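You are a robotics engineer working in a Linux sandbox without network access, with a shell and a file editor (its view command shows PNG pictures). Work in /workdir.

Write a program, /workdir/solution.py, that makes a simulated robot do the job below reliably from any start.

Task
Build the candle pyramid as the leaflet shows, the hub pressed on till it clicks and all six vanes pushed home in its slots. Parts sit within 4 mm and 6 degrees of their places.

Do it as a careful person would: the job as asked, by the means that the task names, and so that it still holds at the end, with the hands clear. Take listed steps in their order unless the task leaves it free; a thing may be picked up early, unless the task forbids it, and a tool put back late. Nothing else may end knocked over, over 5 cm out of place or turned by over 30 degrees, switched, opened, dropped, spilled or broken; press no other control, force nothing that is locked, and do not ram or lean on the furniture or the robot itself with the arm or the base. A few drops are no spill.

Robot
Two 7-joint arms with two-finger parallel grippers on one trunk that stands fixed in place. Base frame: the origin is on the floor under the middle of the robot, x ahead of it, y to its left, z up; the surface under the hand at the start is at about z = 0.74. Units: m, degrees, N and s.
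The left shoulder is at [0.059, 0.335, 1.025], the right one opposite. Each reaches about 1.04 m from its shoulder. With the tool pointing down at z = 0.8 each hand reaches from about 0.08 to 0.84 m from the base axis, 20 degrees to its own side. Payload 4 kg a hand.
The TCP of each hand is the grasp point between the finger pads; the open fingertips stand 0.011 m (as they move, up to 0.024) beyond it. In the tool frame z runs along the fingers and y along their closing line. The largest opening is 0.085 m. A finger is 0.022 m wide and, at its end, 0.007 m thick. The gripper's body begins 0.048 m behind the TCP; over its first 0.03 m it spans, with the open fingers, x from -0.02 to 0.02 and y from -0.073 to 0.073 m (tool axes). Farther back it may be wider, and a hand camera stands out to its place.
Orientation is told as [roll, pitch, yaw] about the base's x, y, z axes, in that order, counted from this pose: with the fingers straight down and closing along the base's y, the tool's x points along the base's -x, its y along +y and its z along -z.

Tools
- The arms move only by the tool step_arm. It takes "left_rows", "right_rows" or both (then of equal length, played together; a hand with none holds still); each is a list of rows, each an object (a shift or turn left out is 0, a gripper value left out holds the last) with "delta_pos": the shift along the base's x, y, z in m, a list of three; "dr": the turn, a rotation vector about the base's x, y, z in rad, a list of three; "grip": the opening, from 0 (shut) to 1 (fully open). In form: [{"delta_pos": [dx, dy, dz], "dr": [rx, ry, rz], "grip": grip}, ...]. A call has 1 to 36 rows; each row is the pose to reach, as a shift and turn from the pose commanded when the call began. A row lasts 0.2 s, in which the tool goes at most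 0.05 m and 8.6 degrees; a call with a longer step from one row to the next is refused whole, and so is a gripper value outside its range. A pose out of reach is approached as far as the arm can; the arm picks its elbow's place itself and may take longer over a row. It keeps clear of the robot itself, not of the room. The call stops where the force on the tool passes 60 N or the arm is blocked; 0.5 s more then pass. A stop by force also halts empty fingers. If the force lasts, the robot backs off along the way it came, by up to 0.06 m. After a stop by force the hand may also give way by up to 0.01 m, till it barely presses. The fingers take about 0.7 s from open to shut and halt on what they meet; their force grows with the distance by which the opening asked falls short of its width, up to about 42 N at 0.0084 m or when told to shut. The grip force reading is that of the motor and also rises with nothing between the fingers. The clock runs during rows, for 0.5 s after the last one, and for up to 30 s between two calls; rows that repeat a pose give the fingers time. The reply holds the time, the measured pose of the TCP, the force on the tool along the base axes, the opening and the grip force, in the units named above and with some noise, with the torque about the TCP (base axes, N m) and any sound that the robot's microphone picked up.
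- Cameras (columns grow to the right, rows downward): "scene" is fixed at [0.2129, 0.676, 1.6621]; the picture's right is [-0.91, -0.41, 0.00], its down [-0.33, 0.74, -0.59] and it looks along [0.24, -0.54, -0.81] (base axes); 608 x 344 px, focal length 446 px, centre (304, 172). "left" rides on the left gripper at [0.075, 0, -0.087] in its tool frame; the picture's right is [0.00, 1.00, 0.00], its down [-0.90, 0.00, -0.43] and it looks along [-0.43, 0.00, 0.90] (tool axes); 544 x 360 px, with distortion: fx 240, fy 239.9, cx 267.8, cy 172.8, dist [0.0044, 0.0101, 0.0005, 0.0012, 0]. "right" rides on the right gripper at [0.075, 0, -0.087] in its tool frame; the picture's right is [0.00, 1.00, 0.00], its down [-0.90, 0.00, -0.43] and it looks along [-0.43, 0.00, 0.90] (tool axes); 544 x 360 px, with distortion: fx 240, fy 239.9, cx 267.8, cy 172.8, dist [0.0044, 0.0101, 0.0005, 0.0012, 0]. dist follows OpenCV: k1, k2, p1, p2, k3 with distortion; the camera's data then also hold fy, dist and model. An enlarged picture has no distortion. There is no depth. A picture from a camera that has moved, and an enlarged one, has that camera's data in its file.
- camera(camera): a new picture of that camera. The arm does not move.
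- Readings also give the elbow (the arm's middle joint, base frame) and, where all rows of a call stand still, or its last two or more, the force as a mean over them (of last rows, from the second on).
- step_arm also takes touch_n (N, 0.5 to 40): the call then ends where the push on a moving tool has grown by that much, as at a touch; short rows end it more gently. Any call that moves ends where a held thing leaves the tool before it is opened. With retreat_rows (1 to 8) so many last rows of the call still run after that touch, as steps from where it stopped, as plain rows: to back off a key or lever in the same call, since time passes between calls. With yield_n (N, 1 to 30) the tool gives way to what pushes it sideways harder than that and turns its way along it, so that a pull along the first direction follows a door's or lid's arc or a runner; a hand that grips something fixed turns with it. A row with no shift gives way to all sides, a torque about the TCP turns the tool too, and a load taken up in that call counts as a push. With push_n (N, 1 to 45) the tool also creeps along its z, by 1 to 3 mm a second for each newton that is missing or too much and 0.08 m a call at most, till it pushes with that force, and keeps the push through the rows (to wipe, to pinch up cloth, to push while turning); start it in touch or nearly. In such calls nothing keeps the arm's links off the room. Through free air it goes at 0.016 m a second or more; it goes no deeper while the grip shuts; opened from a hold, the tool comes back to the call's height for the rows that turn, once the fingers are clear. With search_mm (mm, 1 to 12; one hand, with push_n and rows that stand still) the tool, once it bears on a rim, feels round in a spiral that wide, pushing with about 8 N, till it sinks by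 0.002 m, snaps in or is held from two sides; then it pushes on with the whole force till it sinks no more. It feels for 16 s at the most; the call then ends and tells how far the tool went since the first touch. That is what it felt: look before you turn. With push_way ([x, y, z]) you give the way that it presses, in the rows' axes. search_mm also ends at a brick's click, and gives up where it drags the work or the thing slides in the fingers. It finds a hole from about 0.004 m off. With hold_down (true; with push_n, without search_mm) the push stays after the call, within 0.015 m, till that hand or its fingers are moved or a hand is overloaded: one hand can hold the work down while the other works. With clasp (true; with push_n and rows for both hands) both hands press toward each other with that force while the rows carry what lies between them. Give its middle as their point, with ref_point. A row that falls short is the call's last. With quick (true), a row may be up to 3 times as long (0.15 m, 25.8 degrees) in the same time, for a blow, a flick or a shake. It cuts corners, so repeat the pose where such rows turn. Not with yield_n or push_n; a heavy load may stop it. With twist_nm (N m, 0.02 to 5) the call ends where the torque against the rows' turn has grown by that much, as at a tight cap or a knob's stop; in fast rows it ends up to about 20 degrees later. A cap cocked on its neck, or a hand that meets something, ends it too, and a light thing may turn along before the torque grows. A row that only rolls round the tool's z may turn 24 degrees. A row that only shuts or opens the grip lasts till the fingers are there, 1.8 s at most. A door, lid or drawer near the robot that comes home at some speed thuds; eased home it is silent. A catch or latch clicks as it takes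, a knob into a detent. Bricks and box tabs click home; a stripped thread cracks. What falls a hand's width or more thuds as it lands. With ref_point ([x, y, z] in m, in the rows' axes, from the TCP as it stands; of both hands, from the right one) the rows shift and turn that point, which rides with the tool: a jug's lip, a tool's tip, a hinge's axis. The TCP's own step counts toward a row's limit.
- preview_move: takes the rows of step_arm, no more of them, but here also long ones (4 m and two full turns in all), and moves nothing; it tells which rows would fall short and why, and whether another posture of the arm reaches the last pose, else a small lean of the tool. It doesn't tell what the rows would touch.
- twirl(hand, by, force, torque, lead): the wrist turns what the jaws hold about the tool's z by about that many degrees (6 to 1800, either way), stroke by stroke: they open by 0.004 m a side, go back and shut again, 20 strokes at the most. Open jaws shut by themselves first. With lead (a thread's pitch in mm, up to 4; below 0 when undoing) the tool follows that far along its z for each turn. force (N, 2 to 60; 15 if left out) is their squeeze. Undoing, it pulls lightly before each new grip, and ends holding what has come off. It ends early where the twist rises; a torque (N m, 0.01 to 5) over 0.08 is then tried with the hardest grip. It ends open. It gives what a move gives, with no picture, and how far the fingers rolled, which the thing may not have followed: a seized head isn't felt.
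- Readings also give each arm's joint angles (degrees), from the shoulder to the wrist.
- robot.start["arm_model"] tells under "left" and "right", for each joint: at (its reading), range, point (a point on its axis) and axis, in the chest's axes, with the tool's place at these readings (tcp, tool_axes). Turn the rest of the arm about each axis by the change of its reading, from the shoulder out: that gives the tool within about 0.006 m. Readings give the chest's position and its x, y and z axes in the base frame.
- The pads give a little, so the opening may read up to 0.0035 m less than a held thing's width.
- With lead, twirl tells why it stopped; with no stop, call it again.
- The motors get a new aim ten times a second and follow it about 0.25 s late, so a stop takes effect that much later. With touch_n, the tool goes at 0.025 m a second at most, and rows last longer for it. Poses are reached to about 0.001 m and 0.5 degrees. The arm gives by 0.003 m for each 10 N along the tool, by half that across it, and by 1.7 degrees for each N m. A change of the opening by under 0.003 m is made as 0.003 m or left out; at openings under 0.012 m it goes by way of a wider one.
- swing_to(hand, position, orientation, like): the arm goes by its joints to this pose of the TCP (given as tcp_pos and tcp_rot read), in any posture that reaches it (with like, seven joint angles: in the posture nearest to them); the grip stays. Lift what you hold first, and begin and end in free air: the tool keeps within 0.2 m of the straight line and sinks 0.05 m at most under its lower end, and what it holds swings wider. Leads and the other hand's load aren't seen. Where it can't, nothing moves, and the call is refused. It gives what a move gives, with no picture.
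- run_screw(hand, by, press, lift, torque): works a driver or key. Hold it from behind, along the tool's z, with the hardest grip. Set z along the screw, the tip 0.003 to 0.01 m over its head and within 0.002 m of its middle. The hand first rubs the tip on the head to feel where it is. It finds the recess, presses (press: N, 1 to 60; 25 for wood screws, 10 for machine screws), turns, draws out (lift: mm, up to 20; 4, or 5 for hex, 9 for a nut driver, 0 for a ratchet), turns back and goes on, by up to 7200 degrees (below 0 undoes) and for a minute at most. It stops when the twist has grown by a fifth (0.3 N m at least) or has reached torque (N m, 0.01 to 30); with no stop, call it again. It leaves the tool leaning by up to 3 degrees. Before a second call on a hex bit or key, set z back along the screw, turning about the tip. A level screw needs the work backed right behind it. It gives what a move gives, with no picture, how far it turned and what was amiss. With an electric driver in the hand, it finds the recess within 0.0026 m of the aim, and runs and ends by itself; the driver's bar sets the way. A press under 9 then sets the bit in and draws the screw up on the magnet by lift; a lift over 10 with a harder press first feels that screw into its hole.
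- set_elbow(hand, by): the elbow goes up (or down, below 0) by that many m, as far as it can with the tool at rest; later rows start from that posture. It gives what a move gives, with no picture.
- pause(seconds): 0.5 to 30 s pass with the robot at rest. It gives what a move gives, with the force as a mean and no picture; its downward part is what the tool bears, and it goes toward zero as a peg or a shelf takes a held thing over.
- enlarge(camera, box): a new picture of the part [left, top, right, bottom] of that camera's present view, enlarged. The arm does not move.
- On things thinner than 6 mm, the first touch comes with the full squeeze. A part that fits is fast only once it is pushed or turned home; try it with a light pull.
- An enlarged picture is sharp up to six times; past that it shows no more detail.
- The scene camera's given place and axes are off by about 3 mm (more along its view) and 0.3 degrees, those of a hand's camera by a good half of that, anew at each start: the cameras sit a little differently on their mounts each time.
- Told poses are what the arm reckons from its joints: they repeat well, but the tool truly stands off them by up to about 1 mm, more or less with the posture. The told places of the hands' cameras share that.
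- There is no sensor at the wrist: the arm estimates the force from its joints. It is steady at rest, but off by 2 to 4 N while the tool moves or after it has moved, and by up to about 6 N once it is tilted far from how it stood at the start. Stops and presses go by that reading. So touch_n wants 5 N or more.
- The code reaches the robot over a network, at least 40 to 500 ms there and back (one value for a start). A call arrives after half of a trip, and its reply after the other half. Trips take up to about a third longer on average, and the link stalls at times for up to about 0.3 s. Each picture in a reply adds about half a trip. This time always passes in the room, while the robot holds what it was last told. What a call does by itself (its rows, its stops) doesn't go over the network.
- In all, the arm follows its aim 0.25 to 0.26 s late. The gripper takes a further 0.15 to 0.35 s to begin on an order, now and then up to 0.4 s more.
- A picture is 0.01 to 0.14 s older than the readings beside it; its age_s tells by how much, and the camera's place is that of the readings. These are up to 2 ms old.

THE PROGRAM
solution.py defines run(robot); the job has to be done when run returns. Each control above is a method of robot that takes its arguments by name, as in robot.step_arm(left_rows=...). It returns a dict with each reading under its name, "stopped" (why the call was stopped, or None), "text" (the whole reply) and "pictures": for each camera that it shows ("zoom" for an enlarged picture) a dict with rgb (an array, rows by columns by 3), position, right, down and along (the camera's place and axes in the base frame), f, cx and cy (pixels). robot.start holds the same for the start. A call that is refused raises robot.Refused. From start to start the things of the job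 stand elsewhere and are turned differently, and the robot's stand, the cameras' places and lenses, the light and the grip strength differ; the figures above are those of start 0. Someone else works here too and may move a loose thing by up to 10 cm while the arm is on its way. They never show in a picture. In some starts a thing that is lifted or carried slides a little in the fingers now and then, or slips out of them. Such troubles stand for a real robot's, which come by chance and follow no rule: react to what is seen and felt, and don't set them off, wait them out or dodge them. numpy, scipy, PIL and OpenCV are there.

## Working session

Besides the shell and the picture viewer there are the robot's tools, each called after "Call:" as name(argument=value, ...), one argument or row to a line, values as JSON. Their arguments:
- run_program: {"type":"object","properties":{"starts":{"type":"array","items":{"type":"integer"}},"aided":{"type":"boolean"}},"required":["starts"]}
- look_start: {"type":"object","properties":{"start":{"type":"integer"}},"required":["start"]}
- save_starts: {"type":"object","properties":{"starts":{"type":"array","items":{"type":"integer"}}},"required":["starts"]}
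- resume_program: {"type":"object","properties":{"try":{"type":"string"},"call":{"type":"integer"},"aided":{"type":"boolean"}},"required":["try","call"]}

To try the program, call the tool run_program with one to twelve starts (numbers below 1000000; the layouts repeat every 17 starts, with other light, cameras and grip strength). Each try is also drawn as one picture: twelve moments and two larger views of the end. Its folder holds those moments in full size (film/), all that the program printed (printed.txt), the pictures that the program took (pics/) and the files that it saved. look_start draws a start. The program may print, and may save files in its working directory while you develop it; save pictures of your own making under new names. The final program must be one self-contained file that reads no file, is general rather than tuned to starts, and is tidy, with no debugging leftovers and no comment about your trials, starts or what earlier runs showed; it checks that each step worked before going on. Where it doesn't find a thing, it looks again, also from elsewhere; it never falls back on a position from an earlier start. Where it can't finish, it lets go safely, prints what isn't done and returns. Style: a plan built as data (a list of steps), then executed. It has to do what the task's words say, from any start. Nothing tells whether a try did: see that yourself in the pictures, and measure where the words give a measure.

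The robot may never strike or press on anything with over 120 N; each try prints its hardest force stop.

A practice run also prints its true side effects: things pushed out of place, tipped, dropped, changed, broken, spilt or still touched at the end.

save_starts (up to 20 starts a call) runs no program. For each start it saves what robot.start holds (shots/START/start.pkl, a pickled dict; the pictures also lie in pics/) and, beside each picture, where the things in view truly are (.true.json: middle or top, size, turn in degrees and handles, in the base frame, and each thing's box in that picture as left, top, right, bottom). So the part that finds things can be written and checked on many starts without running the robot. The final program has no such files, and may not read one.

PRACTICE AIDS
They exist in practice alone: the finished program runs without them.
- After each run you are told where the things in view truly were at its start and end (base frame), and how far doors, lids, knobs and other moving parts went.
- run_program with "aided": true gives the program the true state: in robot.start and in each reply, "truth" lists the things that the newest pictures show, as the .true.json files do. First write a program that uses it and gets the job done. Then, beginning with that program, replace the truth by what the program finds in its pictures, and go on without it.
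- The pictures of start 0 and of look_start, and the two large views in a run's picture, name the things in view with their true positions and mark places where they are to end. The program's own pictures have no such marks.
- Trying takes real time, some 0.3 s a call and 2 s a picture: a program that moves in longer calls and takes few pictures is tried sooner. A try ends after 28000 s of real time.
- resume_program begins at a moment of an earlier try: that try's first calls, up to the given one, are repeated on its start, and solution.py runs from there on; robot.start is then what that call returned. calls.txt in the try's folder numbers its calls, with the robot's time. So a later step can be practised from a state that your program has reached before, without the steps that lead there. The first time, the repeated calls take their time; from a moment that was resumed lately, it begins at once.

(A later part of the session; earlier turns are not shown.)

```bash
cd /workdir && cat src/s8_job.py
```

```text
# ---------------------------------------------------------------- building

PATIENCE = 7
# How far to the side of a slot's measured middle the tang is tried, one after the other.
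PROBES = np.array([0, 1.1, -1.1, 2.1, -2.1, 0.5, -0.5]) * MM


class Handler(Planner):
    """Picks parts up, carries them and lets them go."""

    def holder(self):
        return next((arm for arm in self.arms if arm.held), None)

    @staticmethod
    def grasp_of(arm):
        return Grasp(inverse(arm.grip), arm.width)

    def onward(self, arm, step):
        """The way by which the arm can build in the part that it holds, if there is one."""
        return self.way_to_seat(arm, step, self.grasp_of(arm), *self.choices(step, arm.held), arm.pose, arm.joints)

    def fetch(self, step):
        """Picks up a part for the step, a stray one first, and returns the arm that holds it."""
        parts = [thing for thing in self.things if thing.kind == step.kind and not thing.built]
        for part in parts:
            if not part.sure:
                self.inspect(part)
        parts = [part for part in parts if not part.host] or parts
        for planner in (self.direct_plans, self.relay_plans, self.shift_plans):
            plans = [plan for arm in self.arms for plan in itertools.islice(planner(arm, step, parts), 2)]
            if plans:
                _, arm, part, grasp = min(plans, key=lambda plan: plan[0])
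                self.park(self.other(arm))
                self.grasp(arm, part, grasp)
                self.slide(arm, moved(arm.pose, UP * LIFT), stride=0.008)
                self.check_hold(arm)
                return arm
        parts[0].sure = False
        raise Trouble(f"no grasp of the {step.kind} is free")

    def grasp(self, arm, part, grasp):
        self.set_fingers(arm, grasp.width + grasp.room)
        self.travel(arm, backed(part.pose @ grasp.pose, APPROACH))
        loose = freedom([2.5, 2.5, 1], [2, 2, 2], shift(*part.middle()))
        part.sure = self.measure(part, [self.look(arm, part.corners())], loose, 0.007)
        if not part.sure:
            (part.host or part).sure = False
            raise Trouble(f"the {part.kind} is not where it was")
        tool = part.pose @ grasp.pose
        self.slide(arm, backed(tool, 0.6 * APPROACH))
        if self.slide(arm, tool, touch_n=10) and length(arm.pose[:3, 3] - tool[:3, 3]) > 0.003:
            part.sure = False
            self.slide(arm, backed(tool, APPROACH))
            raise Trouble(f"something is in the way of the fingers at the {part.kind}")
        self.set_fingers(arm, 0)
        arm.held, arm.grip, arm.width, part.host = part, inverse(grasp.pose), grasp.width, None
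        self.check_hold(arm)

    @staticmethod
    def holds(arm):
        return max(arm.width - 0.009, 0.0012) < arm.opening < arm.width + 0.006

    def check_hold(self, arm):
        if not self.holds(arm):
            raise Trouble(f"the {arm.held.kind} is not in the fingers")

    def let_go(self, arm):
        """Opens the fingers a little and draws them back."""
        arm.held = None
        self.set_fingers(arm, arm.opening + ROOM_TO_LET_GO)
        self.slide(arm, backed(arm.pose, APPROACH))

    def find_in_hand(self, arm, views):
        """Measures how the held part sits in the fingers, in which it may have slid or swung."""
        part, pads = arm.held, backed(arm.pose, -0.012)
        slips = [moved(pads @ turn("y", swing) @ inverse(pads) @ part.pose, -UP * slip * MM)
                 for swing, slip in itertools.product(sorted(range(-45, 46, 9), key=abs), (0, 9, 18))]
        if not self.measure(part, views, freedom([2.5, 0.5, 2.5], [1.5, 4, 2], pads), 0.007, slips):
            raise Trouble(f"the {part.kind} is not seen in the fingers")

    def hand_over(self, giver, step):
        """Passes the held part to the other hand and returns that arm, or else lays it down for a new grasp."""
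        part, taker = giver.held, self.other(giver)
        self.park(taker)
        self.find_in_hand(giver, [self.look(giver, part.corners())])
        meeting = self.meeting(giver, step, part, self.grasp_of(giver), giver.pose, giver.joints)
        if not meeting:
            self.set_down(giver)
            raise Trouble(f"the {part.kind} has to be grasped anew")
        self.play(giver, meeting[1])
        self.check_hold(giver)
        self.find_in_hand(giver, [self.look(giver, part.corners())])
        self.grasp(taker, part, meeting[0])
        self.let_go(giver)
        self.park(giver)
        return taker

    def go_to_seat(self, arm, step, seats, things):
        """Carries the held part in front of the best of the seats, and returns that."""
        way = self.way_to_seat(arm, step, self.grasp_of(arm), seats, things, arm.pose, arm.joints, ahead=False)
        if not way:
            raise Trouble(f"there is no free way for the {step.kind}")
        self.play(arm, way[1])
        self.check_hold(arm)
        return way[0]

    def bring(self, arm, step, seats, things, sight):
        """Goes in front of a seat and sights it, anew if the part turns out to have slid, and returns the seat."""
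        for _ in range(4):
            seat, grip = self.go_to_seat(arm, step, seats, things), arm.grip
            sight(seat)
            by, rotation = between(grip, arm.grip)
            if length(by) < 0.006 and length(rotation) < 0.07:
                return seat
        raise Trouble(f"the {step.kind} keeps sliding in the fingers")

    def set_down(self, arm):
        """Lays the held part on a free place of the table."""
        part = arm.held
        place = self.go_to_seat(arm, Step(part.kind, None, [], 0.01, 0), self.spare_places(part), self.without(part))
        self.slide(arm, place @ inverse(arm.grip), stride=0.005, touch_n=6)
        part.sure = False
        self.let_go(arm)


class Stacker(Handler):
    """Builds in the parts that go in from above."""

    @staticmethod
    def play_of(host):
        if host.kind == "base":
            return freedom([2, 2, 0.5], [0.1, 0.1, 1], host.pose)
        return freedom([1, 1, 0.5], [2, 2, 5], host.pose)

    def true_up(self, turntable):
        """Measures how the turntable is turned and how it leans."""
        views, start = self.look_round(turntable, 0.005), aligned(turntable.pose, UP)
        match = fit_turned("turntable", start, views, lambda pose: self.play_of(turntable), self.without(turntable), 0.006)
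        if match.quality < SEEN:
            self.first("base").sure = False
            raise Trouble("the turntable is not where it was")
        self.relocate(turntable, match.pose)
        cross = self.first("cross")
        if cross.built:
            self.measure(cross, views, freedom([1, 1, 1], [0.5, 0.5, 1], cross.pose))

    def sight(self, arm, host, seat, twice):
        """Measures the held part and what takes it in one picture, and in one of the other hand's where that helps."""
        part, base = arm.held, self.first("base")
        around = carry(host.pose @ seat, [(x, y, 0.01) for x, y in ring(0.04 if part.shape.reach < 0.05 else 0.08, 8)])
        views = [self.look(arm, np.r_[part.corners(), around])]
        if twice or abs(unit(views[0].camera[:3, 3] - part.middle()) @ part.pose[:3, 2]) > 0.9:
            views = self.peer(self.other(arm), part, 0.04, views)
            self.park(self.other(arm))
        self.find_in_hand(arm, views)
        if part.kind == "hub":
            cross = self.first("cross")
            match = fit(cross.shape, cross.pose, views, freedom([2, 2, 0.5], [0.3, 0.3, 1], cross.pose), self.without(cross))
            base.sure = match.quality >= SEEN
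            self.relocate(base, moved(base.pose, base.sure * (match.pose - cross.pose)[:3, 3]))
        else:
            base.sure = self.measure(host, views, self.play_of(host))
        if not base.sure:
            raise Trouble(f"the {host.kind} is not where it was")

    def thread(self, arm, tool):
        """Slips the cross over the tip of the shaft and leads it down to the posts."""
        turntable, cross = self.first("turntable"), arm.held
        self.measure(turntable, [self.look(arm, turntable.corners())], self.play_of(turntable))
        tip = carry(turntable.pose, UP * SHAFT_TOP * MM)
        over = moved(tool, tip - carry(tool @ arm.grip, cross.shape.middle) + UP * CROSS_TOP * MM / 2)
        self.slide(arm, moved(over, UP * 0.004))
        return not (self.slide(arm, moved(over, -UP * 0.008), stride=0.003, touch_n=6)
                    or self.slide(arm, moved(tool, UP * 0.016), stride=0.005, touch_n=8))

    def lower(self, arm, step, seat, feel):
        """Lowers the held part into its seat, feeling round for it if asked, and tells whether it got there."""
        tool = self.seat_pose(step, seat) @ inverse(arm.grip)
        if step.kind != "cross":
            self.steer(arm, moved(tool, UP * (step.depth + 0.004)))
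        elif not self.thread(arm, tool):
            return False
        self.heard = ""
        self.slide(arm, moved(tool, UP * (-0.006 if step.force else 0.0005)), stride=0.003, touch_n=8)
        self.check_hold(arm)
        note("touch", step.kind, (arm.pose[:3, 3] - tool[:3, 3]) / MM)
        if feel and (arm.pose - tool)[2, 3] > 0.006:
            self.step({arm: [arm.pose] * 8}, push_n=10, push_way=[0, 0, -1], search_mm=3)
        if (arm.pose - tool)[2, 3] > 0.006:
            return False
        place = arm.pose
        for force in (20, 28, 36, 45, 45) if step.kind == "hub" else [step.force] * (step.force > 0):
            if "snap" not in self.heard:
                self.step({arm: [moved(place, UP * (arm.pose - place)[2, 3])] * 8}, push_n=force, push_way=[0, 0, -1])
                note("pushed", step.kind, force, (arm.pose[:3, 3] - tool[:3, 3]) / MM, self.heard)
        self.slide(arm, moved(place, UP * (arm.pose - place)[2, 3]))
        if step.kind == "hub" and "snap" not in self.heard:
            self.flaws.append("the hub's click")
        return step.kind == "hub" or (arm.pose - tool)[2, 3] < 0.0035

    def build_in(self, arm, step):
        """Sets the held part into a seat from above, lets go, and checks that it sits there."""
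        part, host = arm.held, self.first(step.host)
        for attempt in range(4):
            seat = self.bring(arm, step, *self.choices(step, part), lambda seat: self.sight(arm, host, seat, attempt % 2))
            if self.lower(arm, step, seat, feel=attempt > 0):
                views = [self.look(arm, part.corners())]
                if not step.force:
                    self.measure(part, views, freedom([1.5] * 3, [1.5, 6, 1.5], backed(arm.pose, -0.012)), 0.007)
                if step.force or length((part.pose - host.pose @ seat)[:3, 3]) < 0.0035:
                    break
            self.slide(arm, moved(arm.pose, UP * (step.depth + HOVER - (part.pose - host.pose @ seat)[2, 3])), stride=0.008)
        else:
            raise Trouble(f"the {step.kind} does not go into its seat")
        self.let_go(arm)
        views.append(self.look(arm, part.corners()))
        part.pose = host.pose @ seat
        loose = freedom([0.7, 0.7, 2], [1.5, 1.5, 2], part.pose)
        part.sure = self.measure(part, views[1:], loose) or self.measure(part, self.look_round(part, 0.01), loose)
        note("left at", show(inverse(host.pose @ seat) @ part.pose))
        if not part.sure:
            raise Trouble(f"the {step.kind} does not sit in its seat")
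        part.host, part.built = host, True


class Builder(Stacker):
    """Fits the vanes, works through the plan, and sets right what goes wrong."""

    def __init__(self, robot):
        super().__init__(robot)
        self.anchor, self.aside, self.flaws = None, 0.3 * MM, []

    def gauge_hub(self, views, loose):
        """Measures the hub. Where it stands farther out than the shaft's play lets it, the base has slid."""
        hub, base, before = self.first("hub"), self.first("base"), self.first("hub").pose
        if not self.measure(hub, views, loose, 0.007, [moved(before, [x, y, 0]) for x, y in ring(0.006, 6)]):
            base.sure = False
            raise Trouble("the hub is not where it was")
        pose, off = hub.pose, (hub.pose - self.first("cross").pose)[:3, 3] * [1, 1, 0]
        self.relocate(hub, before)
        self.relocate(base, moved(base.pose, unit(off) * max(length(off) - SHAFT_PLAY * MM, 0)))
        self.turn_rotor_to(pose)

    def gauge_rotor(self, arm):
        """Measures the hub with the vanes that it has, however it has turned."""
        hub, *vanes = self.rotor()
        self.relocate(hub, upright(*hub.pose[:3, 3], heading(hub.pose[:3, 0])))
        blades = [solid for vane in vanes for solid in vane_solids(inverse(hub.pose) @ vane.pose)]
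        shape = Shape(hub.shape.solids + blades, hub.shape.marks) if vanes else TURNS["hub"][0]
        views = [self.look(arm, carry(hub.pose, [(x, y, 0.013) for x, y in ring(0.12 if vanes else 0.04, 12)]))]
        self.gauge_hub(views, freedom([2, 2, 0.5], [0.5, 0.5, 1], hub.pose))
        loose, best = freedom([0.5] * 3, [0.5, 0.5, 2.5], hub.pose), None
        for yaw in sorted(np.arange(-180, 180, 6) if vanes else np.arange(-30, 30, 6), key=abs):
            match = fit(shape, hub.pose @ turn("z", yaw), views, loose, self.without(hub, *vanes), 0.007 if vanes else 0.003)
            best = match if not best or match.quality > best.quality + 0.02 else best
            if vanes and best.quality > 0.55:
                break
        self.turn_rotor_to(best.pose)

    def turn_rotor_to(self, pose):
        """Moves the hub in the model, and turns the turntable along."""
        hub, turntable = self.first("hub"), self.first("turntable")
        self.relocate(turntable, turntable.pose @ turn("z", heading(pose[:3, 0]) - heading(hub.pose[:3, 0])))
        self.relocate(hub, pose)

    def take_knob(self, arm, hold):
        """Brings the open fingers round the hub's knob."""
        hub = self.first("hub")
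        offset = hold[:3, 3] - hub.pose[:3, 3]
        self.set_fingers(arm, KNOB + ROOM_TO_GRASP)
        self.travel(arm, backed(hold, 0.06))
        self.gauge_rotor(arm)
        hold = moved(hold, hub.pose[:3, 3] + offset - hold[:3, 3])
        self.slide(arm, backed(hold, 0.03))
        if self.slide(arm, hold, touch_n=8) and (arm.pose - hold)[2, 3] > 0.003:
            raise Trouble("something is in the way of the fingers at the hub")

    def turn_rotor(self, arm, degrees):
        """Turns the hub by its knob, stroke by stroke, and leaves the open fingers as they stood."""
        hub, rest, strokes = self.first("hub"), arm.pose, int(np.ceil(abs(degrees) / 65)) * (abs(degrees) > 3)
        axis = shift(*hub.pose[:3, 3])

        def arc(first, last):
            yaws = np.linspace(first, last, int(abs(last - first) / 6.5) + 2)[1:]
            return [axis @ turn("z", yaw) @ inverse(axis) @ rest for yaw in yaws]

        yaw, stroke = 0, degrees / max(strokes, 1)
        first = -stroke if arm.follow(arm.joints, arc(0, -stroke)) else 0
        for _ in range(strokes):
            self.step({arm: arc(yaw, first)})
            self.set_fingers(arm, KNOB - 0.003)
            self.step({arm: arc(first, first + stroke)})
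            self.turn_rotor_to(hub.pose @ turn("z", stroke))
            self.set_fingers(arm, KNOB + ROOM_TO_LET_GO)
            yaw = first + stroke
        self.step({arm: arc(yaw, 0)})

    def sight_hub(self, vane):
        """Measures the hub in a picture of each hand, and returns these."""
        hub = self.first("hub")
        views = [self.look(arm, np.r_[hub.corners(), vane.corners()]) for arm in self.arms]
        self.gauge_hub(views, freedom([2, 2, 1], [1, 1, 3], hub.pose))
        return views

    def standing_out(self, vane, seat):
        """Measures how far a vane that is at its slot, or in it, is from home. One that is let go shows how the hub is turned."""
        views, hub, best = self.sight_hub(vane), self.first("hub"), None
        for yaw in (0, -5, 5, -10, 10, -15, 15) if vane.built else (0,):
            for out in (0, 6, 12, 18) if not best or best.quality < WELL_SEEN else ():
                pose = hub.pose @ turn("z", yaw) @ seat @ shift(out * MM)
                match = fit(vane.shape, pose, views, freedom([2.5, 1, 1], [2, 3, 3], pose @ shift(0.01)), self.without(vane), 0.01)
                best = match if not best or match.quality > best.quality else best
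        if best.quality < SEEN:
            raise Trouble("the vane is not at its slot")
        if vane.built:
            self.turn_rotor_to(hub.pose @ turn("z", heading(best.pose[:3, 0]) - heading((hub.pose @ seat)[:3, 0])))
        self.relocate(vane, best.pose)
        note("vane rel", (inverse(hub.pose @ seat) @ vane.pose)[:3, 3] / MM, np.degrees(between(np.eye(4), inverse(hub.pose @ seat) @ vane.pose)[1]), "%.2f" % best.quality, "yaw %.1f" % heading(hub.pose[:3, 0]))
        return (inverse(hub.pose @ seat) @ vane.pose)[0, 3]

    def press(self, arm, goal, way, limit):
        """Drives a hand toward the goal till it pushes that hard, while the other one keeps the hub in its place.

        Both arms give under the push, so they are steered against that, and are then let back together.
        The pushing hand yields to a hard force from the side.
        """
        holder, calm = self.other(arm), arm.force
        rest, given = holder.pose, {hand: np.zeros(6) for hand in self.arms}
        for _ in range(30):
            target, strayed = moved(goal, (holder.pose - rest)[:3, 3]), (holder.pose - self.anchor)[:3, 3]
            left, push = (target - arm.pose)[:3, 3] @ way, (calm - arm.force) @ way
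            note("press", "%.1f mm %.1f N" % (left / MM, push), "side %.1f" % length(np.cross(calm - arm.force, way)), "hub", strayed / MM)
            if left < 0.001 or push > limit:
                break
            side, stride = arm.force - calm + push * way, min(left, 0.003)
            back = strayed * (length(strayed) > 0.0007) + way * stride / 2 * (push > 5)
            aims = {arm: moved(target, unit(side) * 0.0005 * max(length(side) - 4, 0) - way * (left - stride)),
                    holder: moved(rest, (holder.pose - rest)[:3, 3] - back) if length(back) else holder.pose}
            if self.step({hand: [aim] * 2 for hand, aim in aims.items()})["stopped"]:
                given = {hand: np.zeros(6) for hand in self.arms}
                break
            for hand, aim in aims.items():
                given[hand] += np.concatenate(between(hand.pose, aim))
        if push > 4:
            back = np.r_[(holder.pose - self.anchor)[:3, 3], 0, 0, 0]
            self.step({hand: [moved(hand.pose, *np.split(-(given[hand] + back) * share, 2)) for share in np.linspace(0.2, 1, 5)]
                       for hand in self.arms})
        note("eased", arm.force - calm, holder.force, (holder.pose - self.anchor)[:3, 3] / MM)

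    def find_slot(self, arm, step, seat):
        """Feels for the slot with the held vane under a light push, and returns how far from home it is then."""
        vane, out = arm.held, self.way_out(step, seat)
        try:
            for aside in self.aside + PROBES:
                front = seat @ shift(step.depth + 0.0025, 0, aside)
                for _ in range(3):
                    if length((vane.pose - self.seat_pose(step, front))[:3, 3]) > 0.0008:
                        self.steer(arm, self.seat_pose(step, front) @ inverse(arm.grip))
                        self.find_in_hand(arm, self.sight_hub(vane))
                note("TRY", aside / MM, (inverse(self.seat_pose(step, seat)) @ vane.pose)[:3, 3] / MM)
                for force in (10, 19):
                    self.press(arm, self.seat_pose(step, front) @ shift(-0.011) @ inverse(arm.grip), -out, force)
                    self.check_hold(arm)
                    left = self.standing_out(vane, seat)
                    if left < step.depth - 0.005:
                        self.aside = (self.aside + (inverse(self.seat_pose(step, seat)) @ vane.pose)[2, 3]) / 2 + 0.1 * MM
                        return left
                    if left > step.depth - 0.002:
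                        break
            raise Trouble("the vane does not go into its slot")
        except Trouble:
            self.slide(arm, moved(arm.pose, out * 0.025))
            raise

    def push_home(self, arm, step, seat, left):
        """Pushes the vane on as far as the grip bears, and then by its end with the shut fingers."""
        vane, out, flaw = arm.held, self.way_out(step, seat), "a vane's last millimetres"
        self.press(arm, moved(arm.pose, -out * (left + 0.004)), -out, 29)
        arm.held, vane.host, vane.built, vane.pose = None, self.first("hub"), True, self.seat_pose(step, seat)
        self.flaws.append(flaw)
        self.set_fingers(arm, arm.width + ROOM_TO_LET_GO)
        self.slide(arm, moved(arm.pose, out * 0.065))
        left = self.standing_out(vane, seat)
        self.set_fingers(arm, 0)
        for attempt, force in enumerate(step.force + np.array([0, 8, 8, 8])):
            route = self.route(arm, *vane.pose @ shift(0.008) @ np.roll(PUSHERS, -attempt, axis=0))
            if not route:
                break
            self.play(arm, route)
            self.press(arm, moved(arm.pose, -vane.pose[:3, 0] * (left + 0.022)), -vane.pose[:3, 0], force)
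            self.slide(arm, moved(arm.pose, vane.pose[:3, 0] * 0.02))
            left = self.standing_out(vane, seat)
            if left < 0.0015:
                break
        vane.pose = self.seat_pose(step, seat)
        if left < 0.002:
            self.flaws.remove(flaw)

    def slot_in(self, arm, step):
        """One hand turns a free slot toward the other and holds the hub, while that one pushes its vane home."""
        hub, vane, holder, way = self.first("hub"), arm.held, self.other(arm), self.onward(arm, step)
        if not way:
            raise Trouble("there is no free way for the vane")
        if arm.sign * arm.pose[1, 3] < 0:
            self.park(arm)
        station = heading(self.way_out(step, way[0]))
        self.take_knob(holder, self.counter_hold(arm, step, way[0])[1])
        turns = [(wrapped(station - heading(self.way_out(step, seat))), seat) for seat in self.free_seats(step)]
        degrees, slot = min(turns, key=lambda option: abs(option[0]))
        self.turn_rotor(holder, degrees)
        self.set_fingers(holder, 0)
        self.anchor = holder.pose
        try:
            self.gauge_hub([self.look(holder, hub.corners())], freedom([1.5, 1.5, 0.5], [0.5, 0.5, 3], hub.pose))
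            seat = self.bring(arm, step, [slot @ own for own in SYMMETRIES["vane"]], self.without(vane),
                              lambda seat: self.find_in_hand(arm, self.sight_hub(vane)))
            self.push_home(arm, step, seat, self.find_slot(arm, step, seat))
        finally:
            self.let_go(holder)

    def line_up(self):
        """Turns the finished rotor till the figures stand in line with two posts, as the leaflet shows them."""
        holds = {arm: self.on_knob(arm, range(0, 360, 30)) for arm in self.arms}
        arm = min(holds, key=lambda arm: holds[arm][0])
        self.park(self.other(arm))
        self.take_knob(arm, holds[arm][1])
        self.turn_rotor(arm, wrapped(heading(self.first("base").pose[:3, 0]) - heading(self.first("turntable").pose[:3, 0]), 90))
        self.let_go(arm)
        self.gauge_rotor(arm)

    def look_over(self):
        """Checks from all round that the parts still sit where they were built in."""
        whole, views = Thing("base", self.first("base").pose, Shape([Lathe("wood", [(0, 110), (230, 120)])])), []
        for arm in self.arms:
            self.park(self.other(arm))
            views = self.peer(arm, whole, 0, self.peer(arm, whole, 0, views))
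        self.measure(self.first("turntable"), views, self.play_of(self.first("turntable")))
        for part in [thing for thing in self.things if thing.kind in ("tree", "skep", "candle", "vane") and views]:
            match = fit(part.shape, part.pose, views, freedom([2] * 3, [2] * 3, part.pose), self.without(part))
            note("audit", part.kind, "%.2f" % match.quality, match.count)
            if match.quality < 0.2 and match.count > 60:
                self.things.remove(part)
                raise Trouble(f"a {part.kind} has left its seat")

    # ---- the whole job

    def to_do(self):
        """The steps of the plan that are not done."""
        built = collections.Counter(thing.kind for thing in self.things if thing.built)
        return [step for k, step in enumerate(PLAN) if [other.kind for other in PLAN[:k]].count(step.kind) >= built[step.kind]]

    def take_stock(self):
        """Looks for the base or a tray that may have been moved, and for the parts that have gone astray."""
        missing = collections.Counter(step.kind for step in PLAN) - collections.Counter(thing.kind for thing in self.things)
        doubtful = [thing for thing in self.things if thing.kind in FURNITURE and not thing.sure]
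        views = self.overview() if missing or doubtful else []
        for thing in doubtful:
            self.locate(thing, views)
        for kind in missing.elements():
            self.spot(kind, views)

    def recover(self, let_down):
        """Strikes a lost part from the model, takes both hands out of the way, and lays a held part down if told to."""
        for arm in self.arms:
            if arm.held:
                self.set_fingers(arm, 0)
                if not self.holds(arm) or self.other(arm).held:
                    part, arm.held = arm.held, None
                    if self.other(arm).held is not part:
                        self.things.remove(part)
        for arm in sorted(self.arms, key=lambda arm: bool(arm.held)):
            if arm.held and let_down:
                self.set_down(arm)
            elif not arm.held and arm.opening < WIDEST - 0.02:
                self.set_fingers(arm, arm.opening + ROOM_TO_LET_GO)
            self.park(arm)

    def carry_out(self, step):
        self.take_stock()
        if step.host == "turntable":
            self.true_up(self.first("turntable"))
        arm = self.holder() or self.fetch(step)
        if not self.onward(arm, step):
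            arm = self.hand_over(arm, step)
        (self.slot_in if step.host == "hub" else self.build_in)(arm, step)

    def work(self):
        """Works through the plan till it is done, or till one step has failed too often."""
        failures, trouble = collections.Counter(), None
        while failures[len(self.to_do())] < PATIENCE:
            stage = len(self.to_do())
            self.failures = failures[stage]
            try:
                if trouble:
                    self.recover(let_down=self.failures % 4 == 0)
                trouble = None
                if not self.surveyed:
                    self.survey()
                elif stage:
                    self.carry_out(self.to_do()[0])
                else:
                    self.take_stock()
                    self.line_up()
                    self.look_over()
                    return
            except Trouble as latest:
                trouble = latest
                failures[stage] += 1
        print(f"Given up: {trouble}.")

    def finish(self):
        """Leaves the hands empty and clear."""
        for _ in range(3):
            with contextlib.suppress(Trouble):
                return self.recover(let_down=True)


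def run(robot):
    builder = Builder(robot)
    builder.work()
    builder.finish()
    left = collections.Counter(step.kind for step in builder.to_do())
    if left or builder.flaws:
        print("Not done:", ", ".join([f"{count} x {kind}" for kind, count in left.items()] + builder.flaws))
```

```bash
cd /workdir && cat src/s6_cell.py
```

```text
# ---------------------------------------------------------------- moving and looking

# Places of the left camera for a look over the whole table (x, y, z, yaw, lean); the right one mirrors them.
SURVEY = [(0.48, 0.55, 1.22, 90, 25), (0.48, 0.2, 1.22, 90, 25), (0.54, 0.25, 1.2, 30, 5), (0.33, 0.22, 1.22, 0, 5)]
# Yaw and lean of the looks at the base from which the cameras' errors on their mounts are found.
CALIBRATION = [(0, 0), (90, 35), (120, 0), (240, 0)]
FURNITURE = ("leaflet", "post tray", "vane tray", "base")
SEEN, WELL_SEEN = 0.3, 0.5


def leaning(yaw, lean):
    """The tool's orientation at that yaw, with the fingers leant toward the camera's side."""
    return turn("z", yaw) @ FINGERS_DOWN @ turn("y", lean)


def backed(pose, distance):
    """The tool drawn back along its fingers."""
    return pose @ shift(0, 0, -distance)


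class Cell:
    """The two arms, and the things on the table as far as they have been seen."""

    def __init__(self, robot):
        self.robot = robot
        self.arms = [Arm(robot.start, side) for side in ("left", "right")]
        self.things, self.decoys, self.room, self.heard = [], [], None, ""
        self.rng, self.overviews, self.failures, self.surveyed = np.random.default_rng(1), 0, 0, False

    def call(self, name, **arguments):
        try:
            reply = getattr(self.robot, name)(**arguments)
        except self.robot.Refused as refusal:
            raise Trouble(f"{name} was refused: {refusal}") from None
        for arm in self.arms:
            if arm.side + "_tcp_pos" in reply:
                arm.read(reply)
        self.heard += str(reply.get("heard", ""))
        return reply

    def other(self, arm):
        return self.arms[arm is self.arms[0]]

    def first(self, kind):
        for thing in self.things:
            if thing.kind == kind:
                return thing
        raise Trouble(f"the {kind} is missing")

    def without(self, *things):
        return [thing for thing in self.things if thing not in things]

    def relocate(self, thing, pose):
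        """Moves a thing in the model, with all that it carries."""
        change, thing.pose = pose @ inverse(thing.pose), pose
        for arm in self.arms:
            if arm.held is thing:
                arm.grip = inverse(arm.pose) @ pose
        for rider in self.things:
            if rider.host is thing:
                self.relocate(rider, change @ rider.pose)

    # ---- moving

    def step(self, moves, **options):
        """One call of rows, given as poses for each arm that moves."""
        rows = {arm.side + "_rows": [dict(zip(("delta_pos", "dr"), np.array(between(arm.pose, pose)).tolist()))
                                     for pose in poses] for arm, poses in moves.items()}
        return self.call("step_arm", **rows, **options)

    def play(self, arm, route):
        """Follows a route through free air."""
        for first in range(0, len(route.rows), 21):
            chunk = route.rows[first:first + 21]
            stop = self.step({arm: chunk})["stopped"]
            by, rotation = between(arm.pose, chunk[-1])
            if stop or length(by) > 0.008 or length(rotation) > 0.06:
                raise Trouble(f"the {arm.side} hand did not get through: {stop}")

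    def slide(self, arm, goal, stride=0.015, **options):
        """Goes straight to a pose nearby, and tells whether something stopped the hand."""
        return bool(self.step({arm: [*path(arm.pose, goal, stride=stride)[1::2], goal]}, **options)["stopped"])

    def steer(self, arm, goal):
        """Goes to a pose nearby more closely than one move does."""
        for _ in range(4):
            if length((arm.pose - goal)[:3, 3]) > 0.00035:
                self.slide(arm, goal)

    def route(self, arm, *goals):
        """The route to the first of the goals to which there is one."""
        outline, things, other = arm.outline(), self.without(arm.held), self.other(arm).body()
        return next(filter(None, (find_route(arm, arm.pose, arm.joints, goal, outline, things, other) for goal in goals)), None)

    def travel(self, arm, goal):
        route = self.route(arm, goal)
        if not route:
            raise Trouble(f"the {arm.side} hand finds no free way")
        self.play(arm, route)

    def set_fingers(self, arm, opening):
        self.call("step_arm", **{arm.side + "_rows": [{"grip": float(min(opening / WIDEST, 1))}]})

    def park(self, arm):
        """Takes the hand out of the way, and the arm back to a posture that leaves all joints room."""
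        for _ in range(10):
            if length(arm.pose[:3, 3] - arm.park[:3, 3]) < 0.01 and np.abs(np.degrees(arm.joints) - PARK_JOINTS).max() < 25:
                return
            route = length(arm.pose[:3, 3] - arm.park[:3, 3]) > 0.01 and self.route(
                arm, arm.park, moved(arm.pose, arm.park[:3, 3] - arm.pose[:3, 3]))
            if route and not self.failures > 3:
                self.play(arm, route)
            elif self.can_swing(arm):
                return self.swing_home(arm)
            else:
                self.edge_out(arm)
        raise Trouble(f"the {arm.side} hand finds no way out")

    def can_swing(self, arm):
        """Whether the arm stays well clear of the things if its joints go straight to their places of rest."""
        postures = np.linspace(arm.joints, np.radians(PARK_JOINTS), 25)
        bodies = np.array([arm.body_at(arm.posture(joints)[0], joints) for joints in postures])
        return arm.pose[2, 3] > 1.05 and gaps(bodies, self.without(arm.held)).min() > 0.03

    def edge_out(self, arm):
        """A short move, up and homeward if that can be, for a hand that has no route."""
        room, best = clearance(arm.outline(), self.without(arm.held), self.other(arm).body()), (-np.inf, None)
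        for _ in range(80):
            size = self.rng.choice([0.3, 1])
            goal = moved(arm.pose, self.rng.normal(0.04 * UP, 0.04) * size, self.rng.normal(0, 0.15, 3) * size)
            poses = np.array([arm.pose, *path(arm.pose, goal, stride=0.015)])
            gap, followed = room(poses), arm.follow(arm.joints, poses[1:])
            worth = (goal[2, 3] - length((goal - arm.park)[:3, 3]) / 2 + 3 * gap[-1] + 50 * min(gap.min() - min(gap[0], 0.012), 0)
                     + 0.15 * bool(followed and gaps(followed[1], self.things).min() > 0))
            best = max(best, (worth, goal), key=lambda option: option[0])
        self.slide(arm, best[1], touch_n=12)

    def swing_home(self, arm):
        angles = Rotation.from_matrix((arm.park @ FINGERS_DOWN)[:3, :3]).as_euler("xyz", degrees=True)
        self.call("swing_to", hand=arm.side, position=arm.park[:3, 3].tolist(), orientation=angles.tolist(),
                  like=PARK_JOINTS.tolist())

    # ---- looking

    def look(self, arm, points=None):
        """A picture of the hand's camera, enlarged round the points."""
        size = np.array(arm.lens["rgb"].shape[1::-1])
        low, high = np.zeros(2), size
        if points is not None:
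            local = carry(inverse(arm.pose @ arm.mount), points)
            pixels = np.clip([arm.lens["cx"], arm.lens["cy"]] + arm.lens["f"] * local[:, :2] / local[:, 2:].clip(0.02), 0, size)
            span = size * np.clip(np.max((np.ptp(pixels, axis=0) + 24) / size), 1 / 6, 1)
            low = np.clip((pixels.min(axis=0) + pixels.max(axis=0) - span) / 2, 0, size - span)
            high = low + span
        reply = self.call("enlarge", camera=arm.side, box=[int(round(edge)) for edge in (*low, *high)])
        hands = [Thing("hand", hand.pose, hand_shape(hand.opening)) for hand in self.arms]
        return View(reply["pictures"]["zoom"], arm.side, arm.camera_error, hands)

    def look_from(self, arm, poses, points=None):
        """A list with one view, from the first of the poses to which there is a route, or from as near as the hand gets."""
        route = self.route(arm, *poses)
        if not route:
            return []
        with contextlib.suppress(Trouble):
            self.play(arm, route)
        return [self.look(arm, points)]

    def aimed(self, arm, target, distance, yaw, lean):
        """The tool's pose from which the camera sees the target clear of the fingers."""
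        camera = leaning(yaw, lean) @ arm.mount
        return moved(leaning(yaw, lean), target - distance * unit(camera[:3, 2] - 0.3 * camera[:3, 1]) - camera[:3, 3])

    def peer(self, arm, thing, margin, earlier):
        """The earlier views of a thing and a close one from another side, if the camera can get there."""
        middle, partner = thing.middle(), self.other(arm)
        distances = np.array([0.17, 0.24, 0.32]) + thing.shape.reach
        poses = np.array([self.aimed(arm, middle, *setting)
                          for setting in itertools.product(distances, range(0, 360, 30), (-25, -5, 45, 70))])
        eyes, spheres = (poses @ arm.mount)[:, :3, 3], placed(poses, arm.outline())
        costs = arm.strain(poses) + 5 * np.linalg.norm(eyes - middle, axis=1)
        costs += [length(between(arm.pose, pose)[1]) / 3 for pose in poses] + self.rng.uniform(0, min(self.failures, 2), len(poses))
        costs += 100 * (np.minimum(gaps(spheres, self.things), between_bodies(spheres, partner.body())) < 0.025)
        for view in earlier:
            costs += 8 * (unit(eyes - middle) @ unit(view.camera[:3, 3] - middle) - 0.75).clip(0) / 0.25
        spots = carry(thing.pose, thing.shape.surface(thing.shape.reach / 3)[0])
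        screens = self.without(thing) + [Thing("hand", partner.pose, hand_shape(partner.opening))]
        order = sorted(np.argsort(costs)[:40], key=lambda k: costs[k] + 4 * hidden(spots, eyes[k], screens).mean())
        around = np.concatenate([thing.corners() + offset for offset in np.r_[np.eye(3), -np.eye(3)] * margin])
        return [*earlier, *self.look_from(arm, poses[order[:12]], around)]

    def look_round(self, thing, margin, earlier=()):
        """The earlier views of a thing and two more, by the nearest hand that is free."""
        arm = min((arm for arm in self.arms if not arm.held), key=lambda arm: length(arm.points[1] - thing.middle()))
        self.park(self.other(arm))
        views = self.peer(arm, thing, margin, self.peer(arm, thing, margin, earlier))
        if not views:
            raise Trouble(f"no camera gets near the {thing.kind}")
        return views

    def overview(self):
        """Wide views of the whole table by each hand that is free, from other places each time."""
        views, scatter = [], min(self.overviews, 2) / 2 * np.array([0.07, 0.08, 0.02, 25, 8])
        self.overviews += 1
        for arm in self.arms:
            self.park(arm)
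        for arm in self.arms:
            if not arm.held:
                self.set_fingers(arm, WIDEST)
                for x, y, z, yaw, lean in SURVEY + scatter * self.rng.uniform(-1, 1, (len(SURVEY), 5)):
                    pose = leaning(arm.sign * yaw, lean)
                    views += self.look_from(arm, [moved(pose, [x, arm.sign * y, z] - (pose @ arm.mount)[:3, 3])])
                self.park(arm)
        return views

    def measure(self, thing, views, loose, reach=0.005, or_else=()):
        """Fits a thing anew, from other poses as well if it fits poorly, and tells whether it was there."""
        others = self.without(thing)
        best = fit(thing.shape, thing.pose, views, loose, others, reach)
        for pose in or_else if best.quality < WELL_SEEN else ():
            match = fit(thing.shape, pose, views, loose, others, reach)
            best = match if match.quality > best.quality + 0.05 else best
        if best.quality >= SEEN:
            self.relocate(thing, best.pose)
        return best.quality >= SEEN

    def locate(self, thing, views):
        """Finds a thing in wide views, and takes what it carries along in the model."""
        riders = [rider for rider in self.things if rider.host is thing or (rider.built and thing.kind == "base")]
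        load = [(rider.shape, inverse(thing.pose) @ rider.pose) for rider in riders if not rider.built]
        known = self.without(thing, *riders)
        guesses = search(thing.kind, views, self.room, known + self.decoys, load)
        if not guesses:
            self.decoys = []
            raise Trouble(f"no {thing.kind} is to be seen")
        if thing.kind in FURNITURE:
            fits = [fit(thing.shape, pose, views, freedom([4, 4, 0.5], [0.1, 0.1, 2], pose), known, 0.012)
                    for pose in (thing.pose, *guesses[:6])]
            guesses = [max(fits, key=lambda match: match.quality + 0.03 * (match is fits[0])).pose]
        if thing.kind == "base":
            guesses = sorted((guesses[0] @ turn("z", yaw) for yaw in range(0, 360, 90)),
                             key=lambda pose: angle(pose[:3, 0], thing.pose[:3, 0]))
        self.relocate(thing, guesses[0])
        thing.sure = thing.kind in FURNITURE

    def spot(self, kind, views):
        """Adds a thing of a kind that the views show and that is not known yet, with what is kept on it."""
        thing = Thing(kind, np.eye(4))
        self.things += [Thing(name, pose, host=thing) for name, pose in KEPT.get(kind, ())]
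        self.locate(thing, views)
        self.things.append(thing)

    def inspect(self, thing):
        """Finds out from close by how a loose thing lies. One that is not there is struck from the model."""
        views, others = [], self.without(thing)
        for _ in range(2):
            views = self.look_round(thing, 0.025, views)
            guesses = search(thing.kind, views, self.room, others)
            match = identify(thing.kind, guesses[:1] + [thing.pose] + guesses[1:], views, others)
            if not guesses or match.quality >= WELL_SEEN:
                break
            thing.pose = match.pose
        if match.quality < (SEEN if guesses else WELL_SEEN):
            self.things.remove(thing)
            self.decoys = self.decoys[-2:] + [thing]
            raise Trouble(f"the {thing.kind} is not where it seemed to be")
        if length(match.pose[:3, 3] - thing.pose[:3, 3]) > 0.01:
            thing.host = None
        thing.pose, thing.sure = match.pose, True

    def calibrate(self, views):
        """Finds each camera's error on its mount from looks at the base, and corrects the views for it."""
        base, looks = self.first("base"), {}
        for arm in self.arms:
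            looks[arm.side] = []
            for yaw, lean in CALIBRATION:
                poses = [self.aimed(arm, base.middle(), distance, arm.sign * (yaw + off), lean)
                         for distance, off in ((0.38, 0), (0.33, 0), (0.33, 25), (0.33, -25))]
                looks[arm.side] += self.look_from(arm, poses, base.corners())
            self.park(arm)
        base.pose, errors = mounting_errors(base.pose, looks)
        for arm in self.arms:
            arm.camera_error = errors[arm.side]
        for view in views:
            view.camera = view.told @ errors[view.side]

    def survey(self):
        """Finds all that is on the table."""
        for arm in self.arms:
            self.slide(arm, moved(arm.pose, UP * max(1.08 - arm.pose[2, 3], 0)), stride=0.04)
            self.swing_home(arm)
        views, self.things = self.overview(), []
        self.room = Room(views)
        for kind in (*FURNITURE, "hub", "turntable", "tree", "skep"):
            self.spot(kind, views)
        self.calibrate(views)
        for thing in self.things:
            if thing.kind in KEPT:
                self.measure(thing, views, freedom([2, 2, 0.5], [0.1, 0.1, 1], thing.pose))
        self.surveyed = True
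```

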